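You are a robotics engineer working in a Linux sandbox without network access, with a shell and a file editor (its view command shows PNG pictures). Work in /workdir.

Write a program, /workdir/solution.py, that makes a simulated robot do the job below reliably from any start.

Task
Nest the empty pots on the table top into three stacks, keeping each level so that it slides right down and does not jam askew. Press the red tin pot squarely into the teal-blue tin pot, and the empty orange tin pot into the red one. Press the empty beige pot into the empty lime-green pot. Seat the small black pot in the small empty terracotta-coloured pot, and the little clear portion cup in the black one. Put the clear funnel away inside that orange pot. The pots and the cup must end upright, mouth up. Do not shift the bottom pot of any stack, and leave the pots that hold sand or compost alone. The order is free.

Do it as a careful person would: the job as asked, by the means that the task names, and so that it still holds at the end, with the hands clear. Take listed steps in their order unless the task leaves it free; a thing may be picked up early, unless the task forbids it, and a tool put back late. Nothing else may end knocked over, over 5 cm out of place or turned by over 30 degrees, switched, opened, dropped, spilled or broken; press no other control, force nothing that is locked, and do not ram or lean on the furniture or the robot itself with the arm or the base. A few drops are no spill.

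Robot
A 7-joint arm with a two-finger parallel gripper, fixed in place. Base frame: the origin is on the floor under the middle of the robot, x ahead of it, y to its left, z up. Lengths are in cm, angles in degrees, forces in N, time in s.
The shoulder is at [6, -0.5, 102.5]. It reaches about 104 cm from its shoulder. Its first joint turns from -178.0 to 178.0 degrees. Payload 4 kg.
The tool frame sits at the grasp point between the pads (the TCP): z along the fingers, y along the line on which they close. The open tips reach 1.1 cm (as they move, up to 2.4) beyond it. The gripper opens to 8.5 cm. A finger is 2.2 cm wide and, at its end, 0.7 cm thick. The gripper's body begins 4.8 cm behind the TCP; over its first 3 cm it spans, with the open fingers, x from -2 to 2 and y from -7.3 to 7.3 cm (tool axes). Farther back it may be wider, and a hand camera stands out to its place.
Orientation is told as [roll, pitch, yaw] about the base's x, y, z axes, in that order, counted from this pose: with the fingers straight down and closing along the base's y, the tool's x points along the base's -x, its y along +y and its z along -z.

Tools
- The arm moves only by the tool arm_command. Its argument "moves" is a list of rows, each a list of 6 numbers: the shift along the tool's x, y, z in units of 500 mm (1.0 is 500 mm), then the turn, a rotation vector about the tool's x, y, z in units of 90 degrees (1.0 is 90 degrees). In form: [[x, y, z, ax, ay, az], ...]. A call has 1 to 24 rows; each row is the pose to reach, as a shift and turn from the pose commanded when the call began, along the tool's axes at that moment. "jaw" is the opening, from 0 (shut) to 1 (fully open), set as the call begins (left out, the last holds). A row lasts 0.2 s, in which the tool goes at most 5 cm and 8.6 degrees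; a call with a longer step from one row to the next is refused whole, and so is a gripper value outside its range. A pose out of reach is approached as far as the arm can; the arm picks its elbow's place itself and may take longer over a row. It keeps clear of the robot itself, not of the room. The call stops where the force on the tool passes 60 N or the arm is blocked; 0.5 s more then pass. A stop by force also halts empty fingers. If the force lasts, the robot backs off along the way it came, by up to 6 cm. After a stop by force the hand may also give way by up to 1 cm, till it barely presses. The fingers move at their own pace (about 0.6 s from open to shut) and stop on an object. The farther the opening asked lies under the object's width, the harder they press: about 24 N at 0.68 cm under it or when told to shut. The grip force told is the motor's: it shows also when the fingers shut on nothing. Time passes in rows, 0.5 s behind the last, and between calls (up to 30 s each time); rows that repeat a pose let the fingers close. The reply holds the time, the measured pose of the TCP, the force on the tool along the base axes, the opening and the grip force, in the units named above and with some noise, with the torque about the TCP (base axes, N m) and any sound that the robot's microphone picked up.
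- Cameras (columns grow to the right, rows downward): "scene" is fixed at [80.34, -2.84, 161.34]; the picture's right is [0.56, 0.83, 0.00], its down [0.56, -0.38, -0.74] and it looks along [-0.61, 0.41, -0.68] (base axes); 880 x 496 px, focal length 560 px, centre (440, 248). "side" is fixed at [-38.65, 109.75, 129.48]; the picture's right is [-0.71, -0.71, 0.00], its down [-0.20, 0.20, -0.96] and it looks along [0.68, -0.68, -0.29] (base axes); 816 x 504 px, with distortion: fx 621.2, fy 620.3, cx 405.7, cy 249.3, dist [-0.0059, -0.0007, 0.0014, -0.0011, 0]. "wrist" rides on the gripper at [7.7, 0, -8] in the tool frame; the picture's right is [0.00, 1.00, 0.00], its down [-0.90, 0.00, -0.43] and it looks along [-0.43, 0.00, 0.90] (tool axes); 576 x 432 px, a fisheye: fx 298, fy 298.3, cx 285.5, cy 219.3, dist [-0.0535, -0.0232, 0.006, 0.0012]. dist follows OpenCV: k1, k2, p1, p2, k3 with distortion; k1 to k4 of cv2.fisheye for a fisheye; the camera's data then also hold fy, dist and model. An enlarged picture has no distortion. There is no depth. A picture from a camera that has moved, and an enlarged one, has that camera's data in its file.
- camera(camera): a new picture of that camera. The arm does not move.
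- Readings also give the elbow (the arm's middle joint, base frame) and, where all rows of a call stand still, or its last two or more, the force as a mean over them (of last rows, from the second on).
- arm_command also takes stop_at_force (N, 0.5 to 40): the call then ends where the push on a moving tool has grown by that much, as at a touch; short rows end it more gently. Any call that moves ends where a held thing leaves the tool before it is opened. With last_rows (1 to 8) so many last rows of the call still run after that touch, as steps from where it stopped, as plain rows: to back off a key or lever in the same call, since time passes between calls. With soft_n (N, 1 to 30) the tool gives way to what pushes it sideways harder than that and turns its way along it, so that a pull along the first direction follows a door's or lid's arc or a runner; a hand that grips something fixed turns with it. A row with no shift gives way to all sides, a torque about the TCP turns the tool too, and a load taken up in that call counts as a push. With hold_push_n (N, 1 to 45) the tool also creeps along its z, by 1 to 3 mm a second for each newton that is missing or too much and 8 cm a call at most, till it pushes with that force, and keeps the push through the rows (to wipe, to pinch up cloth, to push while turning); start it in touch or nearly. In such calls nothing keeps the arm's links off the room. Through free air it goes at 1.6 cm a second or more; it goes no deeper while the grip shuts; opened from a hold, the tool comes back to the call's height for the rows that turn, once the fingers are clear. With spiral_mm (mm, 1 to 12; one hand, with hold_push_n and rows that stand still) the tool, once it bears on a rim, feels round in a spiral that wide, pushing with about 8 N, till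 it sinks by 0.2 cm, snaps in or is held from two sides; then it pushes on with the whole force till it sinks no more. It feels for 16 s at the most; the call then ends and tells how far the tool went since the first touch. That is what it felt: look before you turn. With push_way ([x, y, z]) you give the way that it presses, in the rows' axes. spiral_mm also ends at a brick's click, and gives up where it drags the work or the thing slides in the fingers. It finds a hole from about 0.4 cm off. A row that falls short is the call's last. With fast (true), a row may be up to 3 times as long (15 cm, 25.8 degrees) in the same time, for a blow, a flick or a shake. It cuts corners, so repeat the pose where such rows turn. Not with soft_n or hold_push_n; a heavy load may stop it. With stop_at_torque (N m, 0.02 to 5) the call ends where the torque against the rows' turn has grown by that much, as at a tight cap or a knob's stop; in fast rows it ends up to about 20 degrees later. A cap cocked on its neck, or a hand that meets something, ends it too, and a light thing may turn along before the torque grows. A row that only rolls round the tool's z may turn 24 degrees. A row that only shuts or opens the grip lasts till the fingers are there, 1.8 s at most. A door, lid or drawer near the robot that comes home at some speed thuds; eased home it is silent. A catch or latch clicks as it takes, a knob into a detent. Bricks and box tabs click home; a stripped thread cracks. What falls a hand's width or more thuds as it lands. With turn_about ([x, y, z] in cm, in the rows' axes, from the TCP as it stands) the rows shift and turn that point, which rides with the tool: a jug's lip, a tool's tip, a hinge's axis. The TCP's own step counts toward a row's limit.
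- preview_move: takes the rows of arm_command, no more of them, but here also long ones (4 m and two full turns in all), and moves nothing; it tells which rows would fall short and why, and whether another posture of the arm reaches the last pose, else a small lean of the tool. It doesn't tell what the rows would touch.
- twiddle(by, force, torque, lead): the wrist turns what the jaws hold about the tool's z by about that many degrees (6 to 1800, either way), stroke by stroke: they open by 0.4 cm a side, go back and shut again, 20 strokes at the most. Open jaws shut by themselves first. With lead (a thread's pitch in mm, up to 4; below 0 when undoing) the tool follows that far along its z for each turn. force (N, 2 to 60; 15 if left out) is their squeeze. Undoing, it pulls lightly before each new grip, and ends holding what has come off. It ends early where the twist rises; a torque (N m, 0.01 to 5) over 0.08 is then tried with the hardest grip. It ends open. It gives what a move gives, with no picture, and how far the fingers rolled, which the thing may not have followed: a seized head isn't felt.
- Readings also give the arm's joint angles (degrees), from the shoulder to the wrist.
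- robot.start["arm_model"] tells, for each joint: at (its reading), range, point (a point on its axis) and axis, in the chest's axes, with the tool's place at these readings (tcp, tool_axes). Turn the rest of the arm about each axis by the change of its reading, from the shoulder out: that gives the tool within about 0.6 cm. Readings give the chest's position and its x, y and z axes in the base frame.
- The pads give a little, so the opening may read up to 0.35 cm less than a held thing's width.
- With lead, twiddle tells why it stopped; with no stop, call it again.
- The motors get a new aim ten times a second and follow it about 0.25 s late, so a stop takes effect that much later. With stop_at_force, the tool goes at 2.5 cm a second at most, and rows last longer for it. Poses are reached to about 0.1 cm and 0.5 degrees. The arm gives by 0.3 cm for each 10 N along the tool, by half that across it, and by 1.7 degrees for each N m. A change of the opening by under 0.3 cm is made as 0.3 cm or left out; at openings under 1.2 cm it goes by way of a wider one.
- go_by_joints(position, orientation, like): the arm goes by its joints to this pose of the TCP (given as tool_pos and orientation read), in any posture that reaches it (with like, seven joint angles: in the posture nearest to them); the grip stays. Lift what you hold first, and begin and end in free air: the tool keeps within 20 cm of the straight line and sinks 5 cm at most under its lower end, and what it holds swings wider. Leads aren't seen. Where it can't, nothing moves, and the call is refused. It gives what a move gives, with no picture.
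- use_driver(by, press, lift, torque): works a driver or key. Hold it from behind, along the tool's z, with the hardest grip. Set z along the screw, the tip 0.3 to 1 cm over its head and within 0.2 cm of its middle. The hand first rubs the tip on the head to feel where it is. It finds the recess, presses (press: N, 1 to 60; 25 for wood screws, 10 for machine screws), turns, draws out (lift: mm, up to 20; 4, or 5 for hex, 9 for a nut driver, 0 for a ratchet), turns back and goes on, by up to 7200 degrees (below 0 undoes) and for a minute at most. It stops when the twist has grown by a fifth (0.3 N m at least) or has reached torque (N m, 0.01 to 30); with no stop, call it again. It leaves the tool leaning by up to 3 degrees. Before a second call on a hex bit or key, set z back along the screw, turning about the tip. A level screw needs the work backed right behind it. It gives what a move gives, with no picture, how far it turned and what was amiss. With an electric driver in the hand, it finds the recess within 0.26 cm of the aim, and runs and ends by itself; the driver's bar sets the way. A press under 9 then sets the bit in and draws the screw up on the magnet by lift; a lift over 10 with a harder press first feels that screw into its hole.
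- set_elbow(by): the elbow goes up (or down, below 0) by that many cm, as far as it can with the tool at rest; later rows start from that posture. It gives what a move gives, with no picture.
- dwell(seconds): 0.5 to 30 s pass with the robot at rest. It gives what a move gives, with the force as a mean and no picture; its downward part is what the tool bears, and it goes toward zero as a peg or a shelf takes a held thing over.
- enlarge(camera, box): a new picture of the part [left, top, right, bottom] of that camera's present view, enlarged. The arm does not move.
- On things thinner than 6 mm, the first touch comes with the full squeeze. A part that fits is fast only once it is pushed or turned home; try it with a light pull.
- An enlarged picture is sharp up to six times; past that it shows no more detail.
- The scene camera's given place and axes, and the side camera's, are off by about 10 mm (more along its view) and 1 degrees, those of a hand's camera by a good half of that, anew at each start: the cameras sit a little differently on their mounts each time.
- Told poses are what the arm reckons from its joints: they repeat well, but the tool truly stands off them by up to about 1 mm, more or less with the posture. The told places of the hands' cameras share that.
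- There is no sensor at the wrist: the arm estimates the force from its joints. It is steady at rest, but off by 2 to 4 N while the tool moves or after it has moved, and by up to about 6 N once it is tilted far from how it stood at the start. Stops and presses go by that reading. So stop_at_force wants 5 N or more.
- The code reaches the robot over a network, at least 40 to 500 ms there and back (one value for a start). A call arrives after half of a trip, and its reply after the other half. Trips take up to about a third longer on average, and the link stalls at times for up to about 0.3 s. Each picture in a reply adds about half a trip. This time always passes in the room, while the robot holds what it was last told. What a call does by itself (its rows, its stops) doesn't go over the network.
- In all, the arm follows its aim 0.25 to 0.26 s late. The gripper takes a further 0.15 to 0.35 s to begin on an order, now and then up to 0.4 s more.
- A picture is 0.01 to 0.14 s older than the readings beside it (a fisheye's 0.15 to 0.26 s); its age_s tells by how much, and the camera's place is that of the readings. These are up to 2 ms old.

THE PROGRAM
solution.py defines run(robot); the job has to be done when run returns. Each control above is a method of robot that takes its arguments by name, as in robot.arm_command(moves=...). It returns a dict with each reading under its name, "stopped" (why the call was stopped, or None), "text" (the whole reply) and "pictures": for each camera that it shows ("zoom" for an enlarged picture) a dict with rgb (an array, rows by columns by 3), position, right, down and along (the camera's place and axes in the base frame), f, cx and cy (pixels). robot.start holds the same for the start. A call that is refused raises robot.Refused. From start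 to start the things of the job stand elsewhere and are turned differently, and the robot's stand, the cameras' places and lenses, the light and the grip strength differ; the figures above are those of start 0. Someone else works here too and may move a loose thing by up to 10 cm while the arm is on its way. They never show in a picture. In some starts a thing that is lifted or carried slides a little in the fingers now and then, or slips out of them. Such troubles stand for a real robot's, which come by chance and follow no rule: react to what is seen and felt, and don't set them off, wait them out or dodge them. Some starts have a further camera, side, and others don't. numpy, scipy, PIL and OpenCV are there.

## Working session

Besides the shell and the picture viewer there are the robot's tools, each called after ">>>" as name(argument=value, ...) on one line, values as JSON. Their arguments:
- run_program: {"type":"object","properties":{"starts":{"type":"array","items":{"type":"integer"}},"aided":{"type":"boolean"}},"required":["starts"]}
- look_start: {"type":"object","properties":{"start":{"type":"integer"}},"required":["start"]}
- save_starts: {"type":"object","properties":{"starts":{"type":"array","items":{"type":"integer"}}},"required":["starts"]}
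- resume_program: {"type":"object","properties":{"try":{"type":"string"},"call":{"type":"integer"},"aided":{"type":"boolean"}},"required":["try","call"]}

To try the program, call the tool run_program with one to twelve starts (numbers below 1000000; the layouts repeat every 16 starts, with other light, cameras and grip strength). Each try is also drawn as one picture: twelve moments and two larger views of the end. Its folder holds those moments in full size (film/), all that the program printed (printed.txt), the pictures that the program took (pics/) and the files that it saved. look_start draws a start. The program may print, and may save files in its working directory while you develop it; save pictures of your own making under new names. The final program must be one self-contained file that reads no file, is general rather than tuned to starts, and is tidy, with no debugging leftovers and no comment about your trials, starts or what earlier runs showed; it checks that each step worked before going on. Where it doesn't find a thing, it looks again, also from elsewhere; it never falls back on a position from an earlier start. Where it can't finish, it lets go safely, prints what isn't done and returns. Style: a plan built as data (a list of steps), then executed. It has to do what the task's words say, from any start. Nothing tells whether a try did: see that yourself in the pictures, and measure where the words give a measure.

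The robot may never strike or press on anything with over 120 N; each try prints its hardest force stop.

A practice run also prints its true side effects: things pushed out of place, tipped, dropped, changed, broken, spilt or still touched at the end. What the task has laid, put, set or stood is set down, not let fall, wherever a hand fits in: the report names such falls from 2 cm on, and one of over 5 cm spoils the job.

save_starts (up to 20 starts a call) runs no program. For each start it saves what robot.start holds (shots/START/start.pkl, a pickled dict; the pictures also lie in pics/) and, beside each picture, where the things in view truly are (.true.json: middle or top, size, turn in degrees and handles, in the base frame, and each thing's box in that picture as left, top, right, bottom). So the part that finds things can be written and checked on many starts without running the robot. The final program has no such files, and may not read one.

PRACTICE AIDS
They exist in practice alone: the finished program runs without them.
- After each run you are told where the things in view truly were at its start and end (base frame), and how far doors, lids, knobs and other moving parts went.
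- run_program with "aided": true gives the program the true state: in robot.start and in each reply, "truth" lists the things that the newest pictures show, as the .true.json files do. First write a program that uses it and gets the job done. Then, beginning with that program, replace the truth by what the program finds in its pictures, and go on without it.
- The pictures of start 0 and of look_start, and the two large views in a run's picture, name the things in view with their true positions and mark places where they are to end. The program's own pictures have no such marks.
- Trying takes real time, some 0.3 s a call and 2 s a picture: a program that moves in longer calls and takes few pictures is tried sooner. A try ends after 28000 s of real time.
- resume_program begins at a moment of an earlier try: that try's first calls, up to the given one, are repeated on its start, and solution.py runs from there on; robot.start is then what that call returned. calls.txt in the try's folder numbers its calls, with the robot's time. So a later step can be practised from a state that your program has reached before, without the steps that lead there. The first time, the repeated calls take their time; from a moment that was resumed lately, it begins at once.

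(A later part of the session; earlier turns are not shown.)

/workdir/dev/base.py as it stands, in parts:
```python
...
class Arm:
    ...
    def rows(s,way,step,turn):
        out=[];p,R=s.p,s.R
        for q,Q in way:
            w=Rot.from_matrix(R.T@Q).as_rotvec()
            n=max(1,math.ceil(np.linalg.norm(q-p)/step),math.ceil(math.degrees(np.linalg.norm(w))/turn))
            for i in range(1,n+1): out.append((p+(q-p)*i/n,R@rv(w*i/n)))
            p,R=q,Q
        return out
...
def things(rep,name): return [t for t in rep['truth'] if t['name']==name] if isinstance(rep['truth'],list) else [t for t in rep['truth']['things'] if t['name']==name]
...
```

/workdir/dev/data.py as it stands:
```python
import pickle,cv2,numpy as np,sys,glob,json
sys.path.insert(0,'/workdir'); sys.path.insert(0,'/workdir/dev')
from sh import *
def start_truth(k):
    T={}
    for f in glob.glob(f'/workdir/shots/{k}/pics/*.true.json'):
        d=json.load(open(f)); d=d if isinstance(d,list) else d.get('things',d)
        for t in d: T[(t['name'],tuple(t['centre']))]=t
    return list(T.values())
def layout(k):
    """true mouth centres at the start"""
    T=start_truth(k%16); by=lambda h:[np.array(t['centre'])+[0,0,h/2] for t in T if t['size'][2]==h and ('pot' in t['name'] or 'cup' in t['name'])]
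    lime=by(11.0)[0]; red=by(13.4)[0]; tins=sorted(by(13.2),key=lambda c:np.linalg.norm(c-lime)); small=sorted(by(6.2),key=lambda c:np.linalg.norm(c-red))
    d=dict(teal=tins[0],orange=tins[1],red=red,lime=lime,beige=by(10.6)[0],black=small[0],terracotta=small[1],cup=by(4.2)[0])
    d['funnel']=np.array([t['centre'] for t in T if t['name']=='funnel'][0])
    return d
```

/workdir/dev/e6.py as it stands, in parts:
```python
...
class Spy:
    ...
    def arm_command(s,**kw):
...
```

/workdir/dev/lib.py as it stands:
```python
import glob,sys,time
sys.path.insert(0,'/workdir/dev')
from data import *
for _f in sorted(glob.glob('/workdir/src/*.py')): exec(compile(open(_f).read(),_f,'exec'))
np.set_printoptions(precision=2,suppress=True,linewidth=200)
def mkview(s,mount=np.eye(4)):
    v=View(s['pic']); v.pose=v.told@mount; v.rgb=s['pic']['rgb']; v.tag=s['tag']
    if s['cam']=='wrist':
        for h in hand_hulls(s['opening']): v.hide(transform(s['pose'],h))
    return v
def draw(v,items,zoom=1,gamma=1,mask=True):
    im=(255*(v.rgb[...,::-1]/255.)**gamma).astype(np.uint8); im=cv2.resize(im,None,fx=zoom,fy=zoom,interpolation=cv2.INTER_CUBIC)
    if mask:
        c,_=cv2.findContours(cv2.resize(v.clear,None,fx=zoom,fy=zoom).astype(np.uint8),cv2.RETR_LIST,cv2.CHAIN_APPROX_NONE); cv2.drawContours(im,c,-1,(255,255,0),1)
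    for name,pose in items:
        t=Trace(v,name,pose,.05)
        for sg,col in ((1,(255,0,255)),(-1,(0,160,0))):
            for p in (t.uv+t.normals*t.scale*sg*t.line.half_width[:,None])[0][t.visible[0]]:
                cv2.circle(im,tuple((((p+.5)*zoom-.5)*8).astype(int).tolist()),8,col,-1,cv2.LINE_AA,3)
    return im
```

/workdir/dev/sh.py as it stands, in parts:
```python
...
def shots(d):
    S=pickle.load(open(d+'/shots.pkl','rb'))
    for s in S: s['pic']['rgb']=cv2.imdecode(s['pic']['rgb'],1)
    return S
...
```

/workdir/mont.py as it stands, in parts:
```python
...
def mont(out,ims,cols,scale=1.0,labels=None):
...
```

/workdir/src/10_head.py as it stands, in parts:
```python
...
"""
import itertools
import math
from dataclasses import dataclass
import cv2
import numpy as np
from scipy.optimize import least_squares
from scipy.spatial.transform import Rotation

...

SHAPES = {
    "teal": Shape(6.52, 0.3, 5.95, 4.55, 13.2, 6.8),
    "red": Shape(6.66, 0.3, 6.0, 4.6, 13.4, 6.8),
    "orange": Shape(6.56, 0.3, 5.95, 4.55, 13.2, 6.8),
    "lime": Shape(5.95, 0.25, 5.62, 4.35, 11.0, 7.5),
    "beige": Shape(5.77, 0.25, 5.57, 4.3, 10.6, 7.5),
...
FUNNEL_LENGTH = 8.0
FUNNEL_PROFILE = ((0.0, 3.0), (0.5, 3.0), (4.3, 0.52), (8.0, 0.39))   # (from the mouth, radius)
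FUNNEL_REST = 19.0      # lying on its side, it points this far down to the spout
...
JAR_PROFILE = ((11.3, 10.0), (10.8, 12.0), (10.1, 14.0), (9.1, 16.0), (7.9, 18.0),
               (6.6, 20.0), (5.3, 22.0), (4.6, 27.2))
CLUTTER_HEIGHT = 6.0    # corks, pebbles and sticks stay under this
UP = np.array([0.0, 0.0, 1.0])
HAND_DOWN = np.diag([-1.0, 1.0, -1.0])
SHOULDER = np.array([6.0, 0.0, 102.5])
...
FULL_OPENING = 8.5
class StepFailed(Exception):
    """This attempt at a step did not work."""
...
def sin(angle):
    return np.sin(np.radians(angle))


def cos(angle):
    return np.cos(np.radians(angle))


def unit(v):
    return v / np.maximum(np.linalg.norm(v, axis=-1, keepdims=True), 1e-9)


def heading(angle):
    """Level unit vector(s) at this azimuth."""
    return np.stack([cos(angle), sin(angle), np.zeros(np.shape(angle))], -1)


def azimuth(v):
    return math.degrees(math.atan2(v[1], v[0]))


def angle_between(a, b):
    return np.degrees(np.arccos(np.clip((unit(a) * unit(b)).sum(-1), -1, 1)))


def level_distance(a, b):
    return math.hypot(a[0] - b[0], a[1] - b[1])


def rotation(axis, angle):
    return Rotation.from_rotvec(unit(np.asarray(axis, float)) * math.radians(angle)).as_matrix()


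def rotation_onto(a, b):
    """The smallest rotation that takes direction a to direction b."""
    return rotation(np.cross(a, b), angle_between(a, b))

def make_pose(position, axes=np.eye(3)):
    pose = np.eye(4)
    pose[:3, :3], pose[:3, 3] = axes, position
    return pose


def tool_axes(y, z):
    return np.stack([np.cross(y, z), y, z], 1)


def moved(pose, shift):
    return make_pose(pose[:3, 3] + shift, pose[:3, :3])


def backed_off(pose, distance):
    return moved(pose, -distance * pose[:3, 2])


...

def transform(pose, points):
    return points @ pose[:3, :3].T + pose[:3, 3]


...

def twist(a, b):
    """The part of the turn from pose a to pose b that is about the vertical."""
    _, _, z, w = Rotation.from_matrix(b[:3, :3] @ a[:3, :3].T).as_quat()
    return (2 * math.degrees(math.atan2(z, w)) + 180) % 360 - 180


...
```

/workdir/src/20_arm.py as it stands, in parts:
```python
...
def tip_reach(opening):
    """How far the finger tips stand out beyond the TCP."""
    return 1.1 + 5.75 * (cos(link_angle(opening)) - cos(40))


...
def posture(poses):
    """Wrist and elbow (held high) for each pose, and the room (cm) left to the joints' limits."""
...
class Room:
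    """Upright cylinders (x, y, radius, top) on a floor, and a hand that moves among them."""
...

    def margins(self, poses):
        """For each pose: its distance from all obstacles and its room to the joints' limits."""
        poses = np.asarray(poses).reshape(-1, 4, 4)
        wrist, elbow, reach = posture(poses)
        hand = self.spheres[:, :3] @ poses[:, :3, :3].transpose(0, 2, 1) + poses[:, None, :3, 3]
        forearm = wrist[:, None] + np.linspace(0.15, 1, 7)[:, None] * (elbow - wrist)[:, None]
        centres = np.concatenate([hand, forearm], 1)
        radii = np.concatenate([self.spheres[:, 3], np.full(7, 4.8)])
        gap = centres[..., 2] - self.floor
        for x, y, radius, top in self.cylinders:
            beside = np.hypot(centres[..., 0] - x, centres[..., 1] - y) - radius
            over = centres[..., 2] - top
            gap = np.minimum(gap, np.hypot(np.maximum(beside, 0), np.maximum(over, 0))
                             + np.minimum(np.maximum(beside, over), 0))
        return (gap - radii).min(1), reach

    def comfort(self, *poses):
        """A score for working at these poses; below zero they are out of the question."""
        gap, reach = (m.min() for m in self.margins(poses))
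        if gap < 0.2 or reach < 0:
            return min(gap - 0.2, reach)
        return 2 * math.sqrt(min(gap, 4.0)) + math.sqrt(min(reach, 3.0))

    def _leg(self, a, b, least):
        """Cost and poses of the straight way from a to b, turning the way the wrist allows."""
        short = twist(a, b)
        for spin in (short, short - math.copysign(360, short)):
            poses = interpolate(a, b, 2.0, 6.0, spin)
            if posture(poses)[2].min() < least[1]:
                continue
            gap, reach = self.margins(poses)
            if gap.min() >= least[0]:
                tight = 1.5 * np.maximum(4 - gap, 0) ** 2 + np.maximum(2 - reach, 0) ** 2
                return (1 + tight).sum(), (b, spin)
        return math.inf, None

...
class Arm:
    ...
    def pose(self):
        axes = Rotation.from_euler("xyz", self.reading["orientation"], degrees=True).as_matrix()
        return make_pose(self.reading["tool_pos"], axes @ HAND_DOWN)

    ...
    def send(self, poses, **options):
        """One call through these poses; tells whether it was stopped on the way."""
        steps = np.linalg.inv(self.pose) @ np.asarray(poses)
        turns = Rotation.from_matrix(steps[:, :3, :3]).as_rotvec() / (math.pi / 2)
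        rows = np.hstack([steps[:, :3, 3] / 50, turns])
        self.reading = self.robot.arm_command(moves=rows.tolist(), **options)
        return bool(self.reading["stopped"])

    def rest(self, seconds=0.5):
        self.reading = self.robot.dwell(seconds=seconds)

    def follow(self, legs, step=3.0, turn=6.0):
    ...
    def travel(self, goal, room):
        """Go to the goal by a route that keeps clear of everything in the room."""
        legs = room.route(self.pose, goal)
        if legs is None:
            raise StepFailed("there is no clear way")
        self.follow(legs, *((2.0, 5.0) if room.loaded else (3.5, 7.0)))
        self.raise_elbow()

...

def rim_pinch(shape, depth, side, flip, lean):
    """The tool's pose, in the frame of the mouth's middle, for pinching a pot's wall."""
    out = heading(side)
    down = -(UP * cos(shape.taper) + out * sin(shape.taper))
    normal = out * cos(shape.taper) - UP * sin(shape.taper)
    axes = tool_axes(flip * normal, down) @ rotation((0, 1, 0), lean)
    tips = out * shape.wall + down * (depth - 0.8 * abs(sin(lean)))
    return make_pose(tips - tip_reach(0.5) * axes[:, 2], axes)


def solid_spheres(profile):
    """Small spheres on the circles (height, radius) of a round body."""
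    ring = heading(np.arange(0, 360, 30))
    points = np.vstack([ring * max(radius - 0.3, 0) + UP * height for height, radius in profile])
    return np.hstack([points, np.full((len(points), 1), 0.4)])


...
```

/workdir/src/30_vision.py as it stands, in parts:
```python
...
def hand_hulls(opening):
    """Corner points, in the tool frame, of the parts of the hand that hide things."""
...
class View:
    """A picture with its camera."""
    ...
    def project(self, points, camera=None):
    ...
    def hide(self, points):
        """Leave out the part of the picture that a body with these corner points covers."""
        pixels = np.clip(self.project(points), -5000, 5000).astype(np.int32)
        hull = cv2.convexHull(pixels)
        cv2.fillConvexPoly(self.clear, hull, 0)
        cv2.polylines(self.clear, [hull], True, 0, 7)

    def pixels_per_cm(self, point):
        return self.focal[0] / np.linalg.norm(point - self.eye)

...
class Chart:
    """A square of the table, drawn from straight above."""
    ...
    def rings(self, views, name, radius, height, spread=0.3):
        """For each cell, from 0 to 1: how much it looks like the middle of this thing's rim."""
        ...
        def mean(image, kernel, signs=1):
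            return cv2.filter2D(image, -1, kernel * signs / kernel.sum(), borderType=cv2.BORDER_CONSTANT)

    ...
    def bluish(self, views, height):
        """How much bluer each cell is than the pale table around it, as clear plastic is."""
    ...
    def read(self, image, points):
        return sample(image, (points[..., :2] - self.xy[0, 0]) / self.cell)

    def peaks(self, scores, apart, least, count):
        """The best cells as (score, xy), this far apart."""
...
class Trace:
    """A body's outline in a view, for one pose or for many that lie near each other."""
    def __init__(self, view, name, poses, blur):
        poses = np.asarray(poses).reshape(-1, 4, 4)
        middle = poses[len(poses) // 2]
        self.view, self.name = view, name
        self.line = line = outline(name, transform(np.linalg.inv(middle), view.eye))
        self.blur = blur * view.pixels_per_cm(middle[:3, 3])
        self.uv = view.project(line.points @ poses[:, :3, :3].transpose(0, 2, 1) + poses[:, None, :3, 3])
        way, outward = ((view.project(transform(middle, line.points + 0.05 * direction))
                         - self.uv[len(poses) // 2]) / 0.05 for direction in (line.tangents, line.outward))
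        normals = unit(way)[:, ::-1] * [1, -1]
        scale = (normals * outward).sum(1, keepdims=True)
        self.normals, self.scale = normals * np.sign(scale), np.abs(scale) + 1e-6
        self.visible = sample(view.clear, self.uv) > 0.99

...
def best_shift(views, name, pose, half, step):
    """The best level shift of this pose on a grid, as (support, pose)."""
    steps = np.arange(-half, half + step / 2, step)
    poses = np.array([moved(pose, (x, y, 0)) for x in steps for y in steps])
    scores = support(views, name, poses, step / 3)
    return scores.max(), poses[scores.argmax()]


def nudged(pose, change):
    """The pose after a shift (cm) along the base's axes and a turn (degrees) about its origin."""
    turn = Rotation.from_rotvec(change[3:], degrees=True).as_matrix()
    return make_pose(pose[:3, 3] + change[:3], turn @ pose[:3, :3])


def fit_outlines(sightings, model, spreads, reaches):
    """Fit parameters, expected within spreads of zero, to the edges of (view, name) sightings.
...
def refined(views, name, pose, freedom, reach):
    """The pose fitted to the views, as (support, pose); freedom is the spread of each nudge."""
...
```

View /workdir/v/a.png

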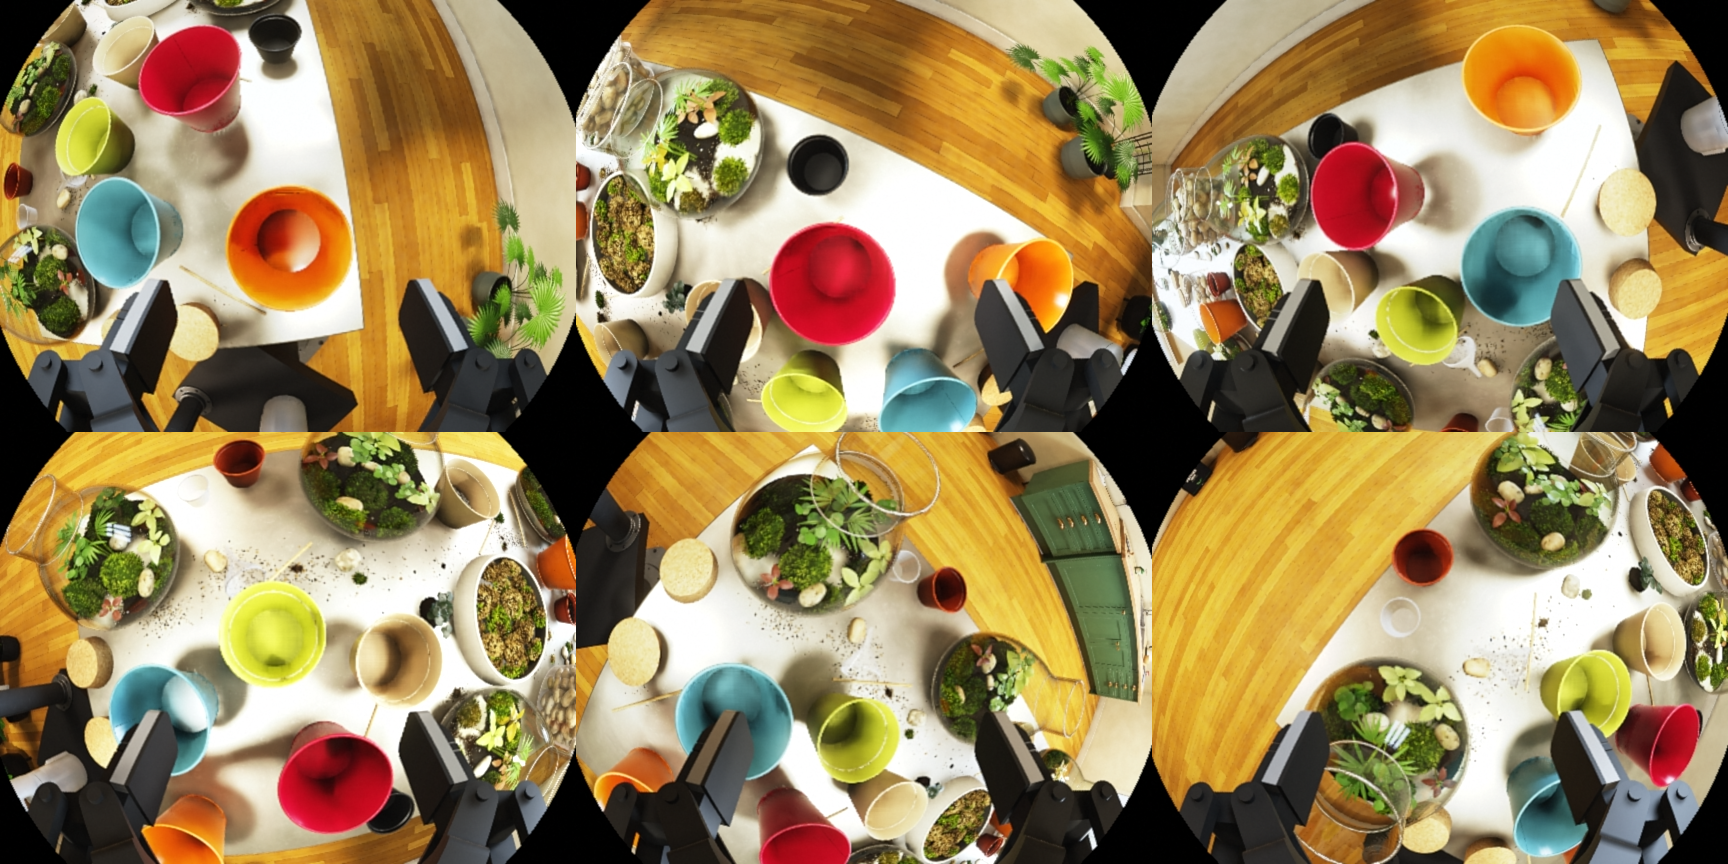

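```bash
cd /workdir/dev && cat > /tmp/a.py <<'E'
import sys; sys.path.insert(0,'/workdir/dev')
from lib import *
S=shots('/workdir/runs/009_start0'); F=shots('/workdir/runs/007_start0')
print([s['tag'] for s in S],[s['tag'] for s in F])
ss=[get(S,t) for t in ('hover_cup','straddle_cup','held_cup','over_cup','left_cup')]+[get(F,t) for t in ('hover_funnel','held_funnel','over_funnel','left_funnel','hover_spout','over_spout','left_spout')]
mont('/workdir/v/a.png',[bgr(s) for s in ss],4,.85,[s['tag'] for s in ss])
E
python3 /tmp/a.py
```

```text
['hover_cup', 'hover_cup', 'near_cup', 'straddle_cup', 'open_cup', 'held_cup', 'over_cup', 'seated_cup', 'left_cup'] ['scene', 'hover_funnel', 'straddle_funnel', 'shut_funnel', 'held_funnel', 'over_funnel', 'scene', 'stood_funnel', 'left_funnel', 'scene', 'hover_spout', 'straddle_spout', 'held_spout', 'over_spout', 'in_spout', 'left_spout']
```

View /workdir/v/a.png

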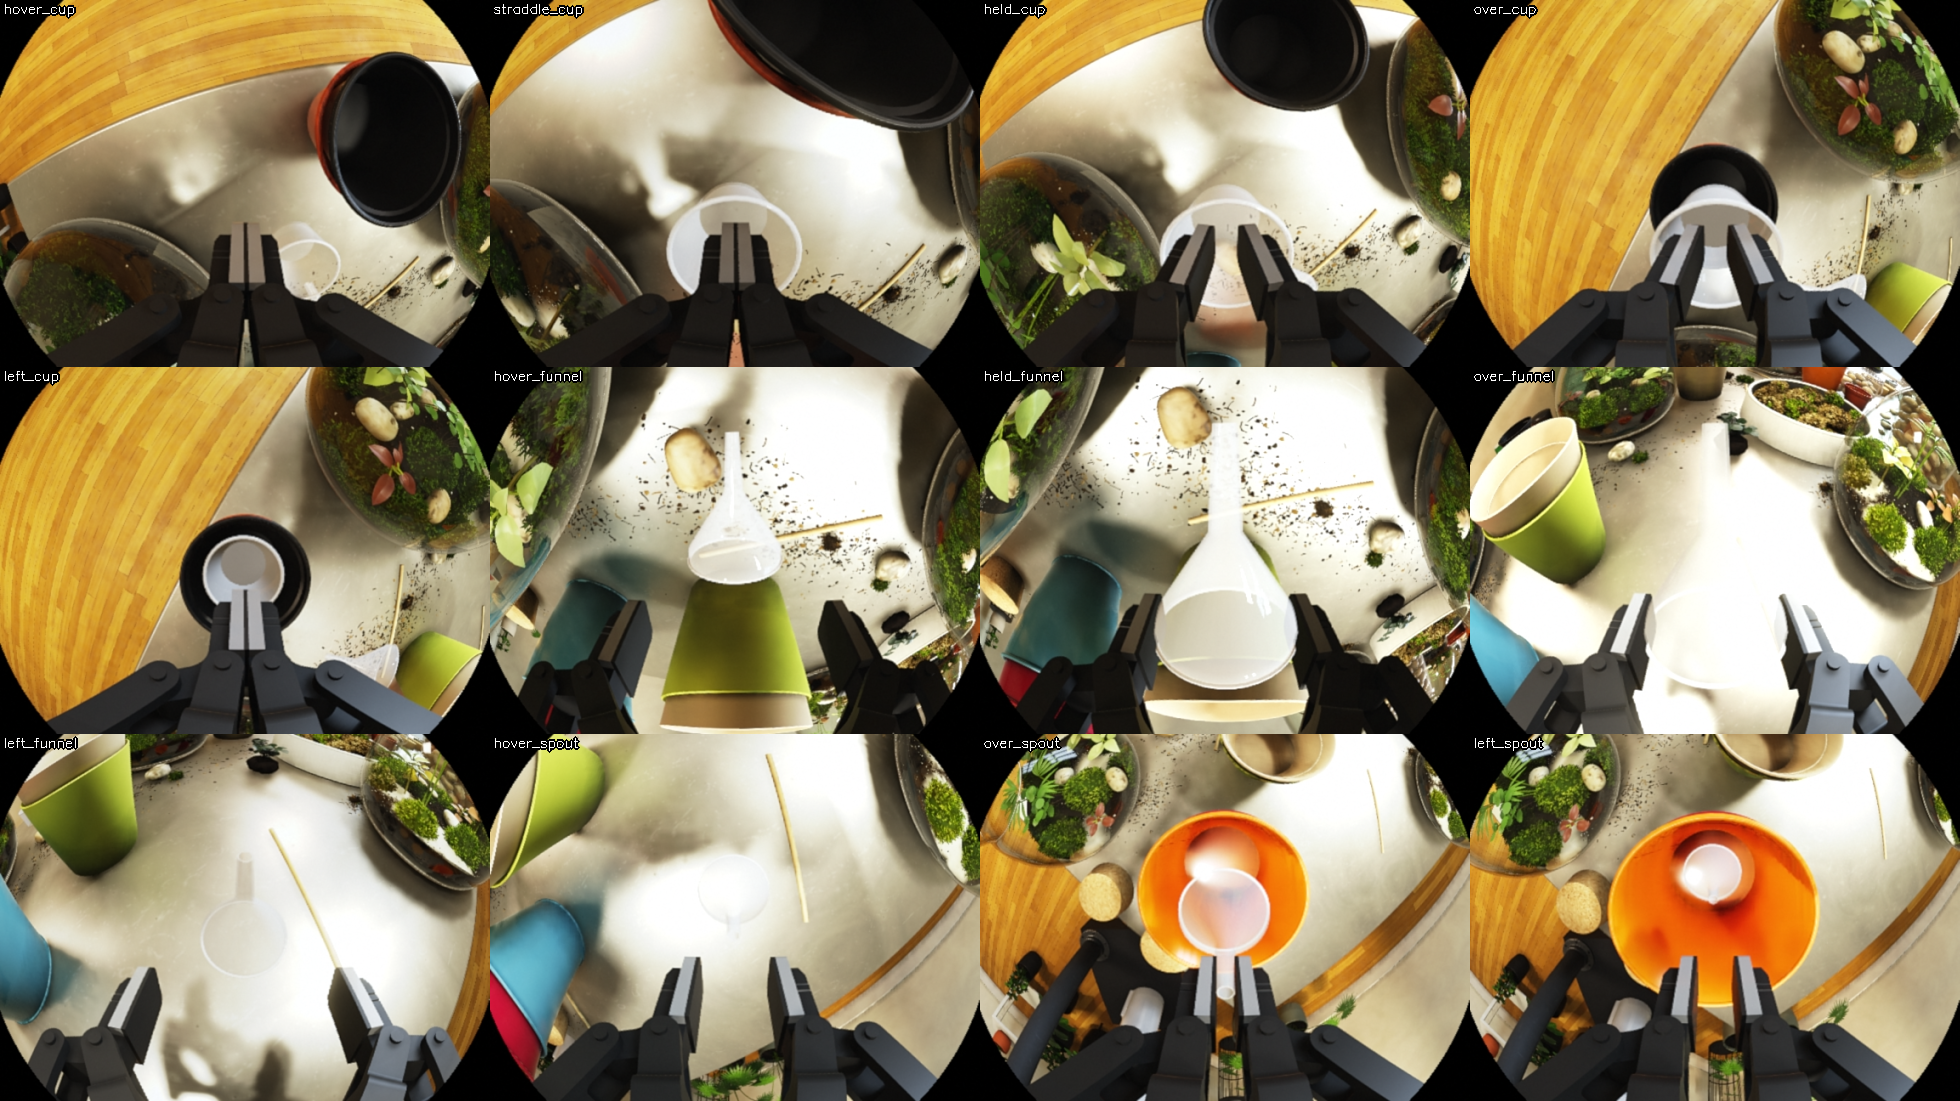

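```bash
cd /workdir && python3 - <<'E'
import re
p='src/10_head.py'; s=open(p).read()
s=s.replace('''def moved(pose, shift):
    return make_pose(pose[:3, 3] + shift, pose[:3, :3])


def backed_off(pose, distance):
    return moved(pose, -distance * pose[:3, 2])
''','''def moved(poses, shift):
    poses = np.array(poses)
    poses[..., :3, 3] += shift
    return poses


def backed_off(poses, distance):
    return moved(poses, -distance * poses[..., :3, 2])


def all_round(pose):
    """The pose turned about the vertical through its origin, in steps of 15 degrees."""
    return np.array([make_pose(pose[:3, 3], rotation(UP, angle) @ pose[:3, :3])
                     for angle in range(0, 360, 15)])
''')
s=s.replace('''def twist(a, b):
    """The part of the turn from pose a to pose b that is about the vertical."""
    _, _, z, w = Rotation.from_matrix(b[:3, :3] @ a[:3, :3].T).as_quat()
    return (2 * math.degrees(math.atan2(z, w)) + 180) % 360 - 180
''','''def twist(a, b):
    """The part of the turn from pose a to pose(s) b that is about the vertical."""
    _, _, z, w = Rotation.from_matrix(b[..., :3, :3] @ a[:3, :3].T).as_quat().T
    return (2 * np.degrees(np.arctan2(z, w)) + 180) % 360 - 180
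''')
s=s.replace('''def level_distance(a, b):
    return math.hypot(a[0] - b[0], a[1] - b[1])
''','''def level_distance(a, b):
    return math.hypot(a[0] - b[0], a[1] - b[1])


def origin(poses):
    return poses[..., :3, 3]


def tilt(pose):
    return angle_between(pose[:3, 2], UP)
''')
s=s.replace("import numpy as np\n","import numpy as np\nfrom numpy.linalg import inv, norm\n")
open(p,'w').write(s)

p='src/20_arm.py'; s=open(p).read()
a=s.index('    def comfort(self, *poses):'); b=s.index('    def _leg(')
s=s[:a]+'''    def comfort(self, *stages):
        """A score for each of several ways to work, given by their poses at each stage."""
        gap, reach = (m.reshape(len(stages), -1).min(0) for m in self.margins(stages))
        score = 2 * np.sqrt(np.clip(gap, 0, 4)) + np.sqrt(np.clip(reach, 0, 3))
        return np.where((gap < 0.2) | (reach < 0), -math.inf, score)

'''+s[b:]
s=s.replace('''        self.reading = self.robot.arm_command(moves=rows.tolist(), **options)
        return bool(self.reading["stopped"])
''','''        try:
            self.reading = self.robot.arm_command(moves=rows.tolist(), **options)
        except self.robot.Refused as refusal:
            raise StepFailed(f"the move was refused: {refusal}") from refusal
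        return bool(self.reading["stopped"])
''')
a=s.index('def rim_pinch('); b=s.index('def solid_spheres')
s=s[:a]+'''def rim_pinch(shape, depth, flip, lean):
    """The tool's pose, in the frame of the mouth's middle, for pinching a pot's wall."""
    out = heading(0)
    down = -(UP * cos(shape.taper) + out * sin(shape.taper))
    normal = out * cos(shape.taper) - UP * sin(shape.taper)
    axes = tool_axes(flip * normal, down) @ rotation((0, 1, 0), lean)
    tips = out * shape.wall + down * (depth - 0.8 * abs(sin(lean)))
    return make_pose(tips - tip_reach(0.5) * axes[:, 2], axes)


def centred_grip(tips, lean=0.0, level_tip=0.5):
    """The tool's pose over a body's axis, with the tips at this height."""
    axes = HAND_DOWN @ rotation((0, 1, 0), lean)
    return make_pose(UP * tips - tip_reach(level_tip) * axes[:, 2], axes)


def funnel_grip(lean):
    """The tool's pose, in the funnel's frame, for a grip across its rim as it lies."""
    down = -rotation((0, 1, 0), lean + FUNNEL_REST - 90) @ UP
    return make_pose(UP * 0.45 + down * (1.1 - tip_reach(6)), tool_axes(np.array([0, 1.0, 0]), down))


'''+s[b:]
a=s.index('def solid_spheres')
s=s[:a]+'''def body_spheres(name):
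    """Small spheres over a thing, in its own frame."""
    if name == "funnel":
        profile = FUNNEL_PROFILE
    else:
        shape = SHAPES[name]
        profile = ((-0.3, shape.radius), (-shape.height / 2, (shape.radius + shape.foot) / 2),
                   (0.3 - shape.height, shape.foot))
    ring = heading(np.arange(0, 360, 30))
    points = np.vstack([ring * max(radius - 0.3, 0) + UP * height for height, radius in profile])
    return np.hstack([points, np.full((len(points), 1), 0.4)])


def placed(pose, spheres):
    return np.hstack([transform(pose, spheres[:, :3]), spheres[:, 3:]])
'''
open(p,'w').write(s)
for p in ('src/10_head.py','src/20_arm.py','src/30_vision.py'):
    s=open(p).read(); s=s.replace('np.linalg.inv(','inv(').replace('np.linalg.norm(','norm('); open(p,'w').write(s)
E
cat > /tmp/a.py <<'E'
import sys; sys.path.insert(0,'/workdir/dev')
from lib import *
# check funnel grip against the tested construction
s_dir=heading(151); axis=s_dir*cos(19)-UP*sin(19); F=make_pose(np.zeros(3),tool_axes(np.cross(UP,s_dir),axis)); tau=20
z=-(UP*cos(tau)+s_dir*sin(tau)); y=unit(np.cross(z,s_dir)); P=make_pose(axis*0.45+z*(0.7-tip_reach(6)),tool_axes(y,z))
print(inv(F)@P); print(funnel_grip(20)); print(F)
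E
python3 /tmp/a.py
```

```text
[[ 0.02  0.    1.   -1.21]
 [-0.   -1.    0.   -0.  ]
 [ 1.   -0.   -0.02  0.47]
 [ 0.    0.    0.    1.  ]]
[[-0.63  0.    0.78 -0.63]
 [ 0.    1.    0.    0.  ]
 [-0.78  0.   -0.63  0.96]
 [ 0.    0.    0.    1.  ]]
[[ 0.28 -0.48 -0.83  0.  ]
 [-0.16 -0.87  0.46  0.  ]
 [-0.95  0.   -0.33  0.  ]
 [ 0.    0.    0.    1.  ]]
```

```bash
cd /workdir && python3 - <<'E'
p='src/20_arm.py'; s=open(p).read()
a=s.index('def centred_grip('); b=s.index('def body_spheres')
s=s[:a]+'''def centred_grip(height, lean):
    """The tool's pose, in a body's frame, with the shut tips on its axis at this height."""
    axes = HAND_DOWN @ rotation((0, 1, 0), lean)
    return make_pose(UP * height - tip_reach(0.5) * axes[:, 2], axes)


def funnel_grip(lean):
    """The tool's pose, in the lying funnel's frame, across its rim; it leans to the spout."""
    down = np.array([cos(lean - FUNNEL_REST), 0, -sin(lean - FUNNEL_REST)])
    return make_pose(UP * 0.45 + down * (1.1 - tip_reach(6)), tool_axes(heading(-90), down))


'''+s[b:]
open(p,'w').write(s)
E
cat > src/40_world.py <<'E'


# ------------------------------------------------------- what stands where

POTS = [name for name in SHAPES if name != "cup"]
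LANDMARKS = ("teal", "red", "lime")
# Each view of the survey: the camera's place and its target, as (distance, azimuth from the
# pots' side of the robot), and the turn of the picture.
SURVEY = (((42, -25), (42, -25), 0), ((62, -22), (62, -22), -60), ((62, -35), (58, -10), -90),
          ((38, -8), (62, -8), -100), ((66, 0), (44, 0), 0), ((62, 8), (62, 8), 70),
          ((42, 22), (42, 22), 100), ((62, 35), (58, 10), 90), ((64, 27), (64, 27), 0))
SURVEY_HEIGHT = 45.0
REACH = 88.0            # from the shoulder; the hand cannot work at things farther out
STRAY = 13.0            # how far from its last place a thing is sought first


def around_robot(distance, angle, height):
    return SHOULDER * [1, 1, 0] + distance * heading(angle) + height * UP


def enough_support(name):
    return 0.3 if name in POTS else 0.22


class World:
    """The table, the terrariums and the things of the job, as the wrist camera finds them.

    A pot's pose is that of its mouth's middle.  The funnel's z runs from its mouth to its spout.
    """

    def __init__(self, robot, arm):
        self.robot, self.arm = robot, arm
        self.camera = inv(arm.pose) @ View(robot.start["pictures"]["wrist"]).told
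        self.mount = np.eye(4)      # how the camera truly sits, against what is told
        self.table = self.middle = None
        self.overview = []
        self.jars = []
        self.poses = {}
        self.within = {}            # for each thing put away: the pot that it is in
        self.lost = set()           # things that may not be where they were last seen
        self.held = self.hold = None    # the thing in the hand, and its pose in the tool frame

    # ---- the model

    def resting(self, name, xy):
        """The pose of a thing that stands on the table here."""
        return make_pose((xy[0], xy[1], self.table + (SHAPES[name].height if name in SHAPES else 0)))

    def lying_funnel(self, xy, yaw):
        axis = heading(yaw) * cos(FUNNEL_REST) - UP * sin(FUNNEL_REST)
        cone = np.array([xy[0], xy[1], self.table + 2.37])
        return make_pose(cone - 1.6 * axis, tool_axes(heading(yaw + 90), axis))

    def stack(self, name):
        """This thing and the pots that it is in."""
        return [name] + (self.stack(self.within[name]) if name in self.within else [])

    def update(self, name, pose):
        if name in self.poses and level_distance(origin(pose), origin(self.poses[name])) > 1.5:
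            for lower in self.stack(name)[1:]:
                self.poses[lower][:2, 3] = pose[:2, 3]
        self.poses[name] = pose
        self.lost.discard(name)

    def cylinders(self, skip=()):
        found = [(x, y, radius, self.table + height) for x, y in self.jars for radius, height in JAR_PROFILE]
        for name, pose in self.poses.items():
            if name in skip or name == self.held:
                continue
            if name in SHAPES:
                (x, y, top), radius = origin(pose), SHAPES[name].radius
            else:
                x, y, _ = transform(pose, 2.5 * UP)
                radius, top = 4.0, pose[2, 3] + max(3.0, FUNNEL_LENGTH * pose[2, 2])
            found.append((x, y, radius + (10 if name in self.lost else 0), top))
        return found

    def room(self):
        """The room for travelling, with what the hand holds."""
        load = placed(self.hold, body_spheres(self.held)) if self.held else None
        return Room(self.cylinders(), self.table + CLUTTER_HEIGHT, self.arm.opening, load)

    def workroom(self, opening, *names):
        """The room for the bare hand while it works at these things."""
        skip = [member for name in names for member in self.stack(name)]
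        return Room(self.cylinders(skip), self.table, opening)

    # ---- taking pictures

    def look(self):
        self.arm.rest()
        view = View(self.robot.camera(camera="wrist")["pictures"]["wrist"])
        view.pose = view.told @ self.mount
        for hull in hand_hulls(self.arm.opening):
            view.hide(transform(self.arm.pose, hull))
        return view

    def sight(self, eye, target, spin):
        """The tool's pose that puts the camera at eye, facing the target, its top toward spin."""
        along = unit(target - eye)
        right = unit(np.cross(along, heading(spin)))
        return make_pose(eye, np.stack([right, np.cross(along, right), along], 1)) @ inv(self.camera)

    def look_from(self, eye, target, spin, room):
        """A view from high up, turned as near to spin as the arm allows; None if it cannot."""
        outward = azimuth(eye - SHOULDER)
        poses = np.array([self.sight(eye, target, outward + spin * part) for part in np.linspace(1, 0, 6)])
        for pose in poses[room.comfort(poses) > 0][:1]:
            self.arm.travel(pose, room)
            return self.look()
        return None

    def look_at(self, target, earlier=(), slant=0):
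        """A close view of a point, about this far off the vertical and unlike the earlier ones."""
        room = self.room()
        ways = [UP] + [UP * cos(off) + heading(side) * sin(off)
                       for off in (14, 28) for side in range(0, 360, 40)]
        poses, costs = [], []
        for way, distance in itertools.product(ways, (24, 31, 39)):
            eye = target + distance * way
            hidden = room.distance(target + np.linspace(5, distance, 12)[:, None] * way, -math.inf).min() < 2
            alike = sum(max(0, 28 - angle_between(way, view.eye - target)) for view in earlier)
            for spin in range(0, 360, 30):
                poses.append(self.sight(eye, target, spin))
                costs.append(distance / 6 + abs(angle_between(way, UP) - slant) / 14 + alike / 6 + 4 * hidden)
        poses = np.array(poses)
        scores = room.comfort(poses) - costs - abs(twist(self.arm.pose, poses)) / 150
        if scores.max() == -math.inf:
            raise StepFailed("there is no place to look from")
        self.arm.travel(poses[scores.argmax()], room)
        return self.look()

    # ---- the first survey

    def survey(self):
        """Find the table, the pots and the terrariums, and calibrate the camera."""
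        self.find_table()
        self.overview = self.sweep()
        self.table = self.level(self.overview, self.middle, self.table + np.arange(-3, 3.1))[1]
        for name in POTS:
            for xy in self.spots(name, self.overview, self.middle, 55)[:1]:
                self.poses[name] = self.resting(name, xy)
        self.calibrate(self.overview)
        self.find_jars()
        close = []
        for name in ("red", "orange", "teal"):
            for _ in range(2 * (name in self.poses)):
                close.append(self.look_at(origin(self.poses[name]), close, slant=28))
        self.calibrate(self.overview + close)
        self.find_jars()

    def level(self, views, middle, tables):
        """Of these heights for the table, the one at which the bright pots show best."""
        chart = Chart(middle, 45, 0.45)
        results = []
        for table in tables:
            maps = [chart.rings(views, name, SHAPES[name].radius, table + SHAPES[name].height, 0.4)
                    for name in LANDMARKS]
            scores, places = zip(*(chart.peaks(scores, 0, -1, 1)[0] for scores in maps))
            results.append((sorted(scores)[1], table, np.average(places, 0, np.add(scores, 1e-6) ** 4),
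                            sum(scores)))
        return max(results, key=lambda result: result[3])[:3]

    def find_table(self):
        """Look round at the height of the start until the bright pots are in view."""
        start = origin(self.arm.pose)
        room = Room([], start[2] - 4, FULL_OPENING)
        views = []
        for turn in (0, 40, -40, 80, -80):
            angle = azimuth(start - SHOULDER) + turn
            target = around_robot(50, angle, start[2] - 25)
            views += filter(None, [self.look_from(around_robot(44, angle, start[2] + 14), target, 0, room)])
            if len(views) > 1:
                score, self.table, self.middle = self.level(views, target, start[2] - np.arange(24, 46, 1.5))
                if score > 0.35:
                    return
        raise StepFailed("the pots are not to be seen")

    def sweep(self):
        """Views of all the table that is in reach, from above the terrariums."""
        side = azimuth(self.middle - SHOULDER[:2])
        floor = self.table + (CLUTTER_HEIGHT if self.jars else JAR_PROFILE[-1][1] + 2)
        room = Room(self.cylinders(), floor, self.arm.opening)
        views = [self.look_from(around_robot(eye[0], side + eye[1], self.table + SURVEY_HEIGHT),
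                                around_robot(target[0], side + target[1], self.table + 3), spin, room)
                 for eye, target, spin in SURVEY]
        return [view for view in views if view]

    def calibrate(self, views):
        """Fit the camera's mount, the table's height and the pots' places to the rims seen."""
        names = list(self.poses)
        sightings = [(view, name) for view in views for name in names
                     if Trace(view, name, self.poses[name], 0.1).visible.mean() > 0.5
                     and angle_between(view.eye - origin(self.poses[name]), UP) < 45]
        mount = functools.lru_cache(1)(lambda *change: self.mount @ nudged(np.eye(4), np.array(change)))

        def model(values, view, name):
            shift = values[7:].reshape(-1, 2)[names.index(name)]
            return view.told @ mount(*values[:6]), moved(self.poses[name], (*shift, values[6]))

        spreads = np.array([0.5, 0.5, 1.0] + [0.6] * 3 + [2.0] + [1.0, 1.0] * len(names))
        values = fit_outlines(sightings, model, spreads, (1.6, 1.0, 0.6, 0.35, 0.25))
        self.poses = {name: model(values, views[0], name)[1] for name in names}
        self.mount, self.table = mount(*values[:6]), self.table + values[6]
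        for view in views:
            view.pose = view.told @ self.mount

    def find_jars(self):
        chart = Chart(self.middle, 70, 0.4)
        scores = chart.rings(self.overview, "terrarium", 11.0, self.table + 5.5, 0.5)
        self.jars = [xy for _, xy in chart.peaks(scores, 18, 0.1, 6)]

    # ---- finding a thing

    def spots(self, name, views, middle, half):
        """The places in this square where the thing most likely is, the best first."""
        chart = Chart(middle, half, 0.3)
        if name == "funnel":
            scores = chart.bluish(views, self.table + 2)
        else:
            pose = self.poses[name] if name in self.within else self.resting(name, middle)
            scores = chart.rings(views, name, SHAPES[name].radius - 0.1, pose[2, 3])
        scores *= norm(chart.xy - SHOULDER[:2], axis=2) < REACH
        if name not in self.within:
            for x, y, radius, _ in self.cylinders(skip={name} | self.lost):
                scores *= norm(chart.xy - (x, y), axis=2) > radius + 1
        return [xy for _, xy in chart.peaks(scores, 4, 0.1, 4)]

    def match(self, name, views, pose, half=1.0):
        """The thing's best pose near this one, at the same height, as (support, pose)."""
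        pose = best_shift(views, name, pose, half, 0.2)[1]
        turn = 8 if tilt(pose) > 45 else 0
        return refined(views, name, pose, (0.5, 0.5, 0, 0, 0, turn), 0.3)

    def match_at(self, name, views, xy):
        """The same for a place alone; the funnel may stand there or lie any way round."""
        if name in self.within:
            return self.match(name, views, make_pose((*xy, self.poses[name][2, 3])))
        if name in SHAPES:
            return self.match(name, views, self.resting(name, xy))
        trials = [self.resting(name, xy)] + [self.lying_funnel(xy, yaw) for yaw in range(0, 360, 12)]
        rough = sorted((best_shift(views, name, pose, 2.4, 0.4) for pose in trials), key=lambda fit: -fit[0])
        return best_fit(self.match(name, views, pose, 0.4) for _, pose in rough[:4])

    def track(self, name, views):
        """Update a thing's pose if the views show it at or near its last place."""
        last = self.poses[name]
        fit = self.match(name, views, last)
        if fit[0] < 1.4 * enough_support(name):
            places = self.spots(name, views, origin(last), STRAY)[:3]
            fit = best_fit([fit] + [self.match_at(name, views, xy) for xy in places])
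        if fit[0] >= enough_support(name):
            self.update(name, fit[1])
        return fit[0] >= enough_support(name)

    def inspect(self, name):
        """Look at the thing's last place from several sides until it is found there or nearby."""
        views = []
        for _ in range(3):
            views.append(self.look_at(origin(self.poses[name]), views))
            if (name in POTS or len(views) > 1) and self.track(name, views):
                return True
        return False

    def locate(self, name):
        """Find a thing afresh: near its last place, else wherever a survey suggests."""
        if name in self.poses and self.inspect(name):
            return
        for renew in (False, True):
            if renew:
                self.overview = self.sweep()
            fits = [self.match_at(name, self.overview, xy)
                    for xy in self.spots(name, self.overview, self.middle, 55)]
            for _, pose in sorted(fits, key=lambda fit: -fit[0])[:3]:
                self.poses[name] = pose
                if self.inspect(name):
                    return
        self.lost.add(name)
        raise StepFailed(f"the {NAMES[name]} is not to be seen")

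    def place(self, name):
        """The thing's pose; it is looked for first if that is in doubt."""
        if name in self.lost or name not in self.poses:
            self.locate(name)
        return self.poses[name].copy()

    def free_fit(self, name, views, pose, rises):
        """The fit of a thing that may stand higher or lower by one of these rises, and askew."""
        rough = best_fit(best_shift(views, name, moved(pose, rise * UP), 0.75, 0.25) for rise in rises)[1]
        return best_fit(refined(views, name, rough, (0.4, 0.4, 0.5, 3, 3, 0), reach) for reach in (0.3, 0.8))
E
python3 - <<'E'
p='/workdir/src/20_arm.py'; s=open(p).read()
a=s.index('    def margins(self, poses):'); b=s.index('    def comfort(')
s=s[:a]+'''    def distance(self, points, floor):
        """How far each point is from the cylinders and from a floor at this height."""
        gap = points[..., 2] - floor
        for x, y, radius, top in self.cylinders:
            beside = np.hypot(points[..., 0] - x, points[..., 1] - y) - radius
            over = points[..., 2] - top
            gap = np.minimum(gap, np.hypot(np.maximum(beside, 0), np.maximum(over, 0))
                             + np.minimum(np.maximum(beside, over), 0))
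        return gap

    def margins(self, poses):
        """For each pose: its distance from all obstacles and its room to the joints' limits."""
        poses = np.asarray(poses).reshape(-1, 4, 4)
        wrist, elbow, reach = posture(poses)
        forearm = wrist[:, None] + np.linspace(0.15, 1, 7)[:, None] * (elbow - wrist)[:, None]
        centres = np.concatenate([transform(poses, self.spheres[:, :3]), forearm], 1)
        radii = np.concatenate([self.spheres[:, 3], np.full(7, 4.8)])
        return (self.distance(centres, self.floor) - radii).min(1), reach

'''+s[b:]
open(p,'w').write(s)
p='/workdir/src/10_head.py'; s=open(p).read()
s=s.replace('''def transform(pose, points):
    return points @ pose[:3, :3].T + pose[:3, 3]
''','''def transform(poses, points):
    """These points as one pose, or each of many, places them."""
    shift = origin(poses) if poses.ndim == 2 else origin(poses)[:, None]
    return points @ np.swapaxes(poses[..., :3, :3], -1, -2) + shift
''')
s=s.replace("import itertools\n","import functools\nimport itertools\n")
s=s.replace('''SHAPES = {''','''NAMES = {"teal": "teal-blue tin pot", "red": "red tin pot", "orange": "orange tin pot",
         "lime": "lime-green pot", "beige": "beige pot", "terracotta": "terracotta-coloured pot",
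         "black": "black pot", "cup": "portion cup", "funnel": "funnel"}
SHAPES = {''')
open(p,'w').write(s)
p='/workdir/src/30_vision.py'; s=open(p).read()
s=s.replace("view.project(line.points @ poses[:, :3, :3].transpose(0, 2, 1) + poses[:, None, :3, 3])","view.project(transform(poses, line.points))")
s=s.replace('''def nudged(pose, change):''','''def best_fit(fits):
    return max(fits, key=lambda fit: fit[0])


def nudged(pose, change):''')
open(p,'w').write(s)
E
```

```text
(no output)
```

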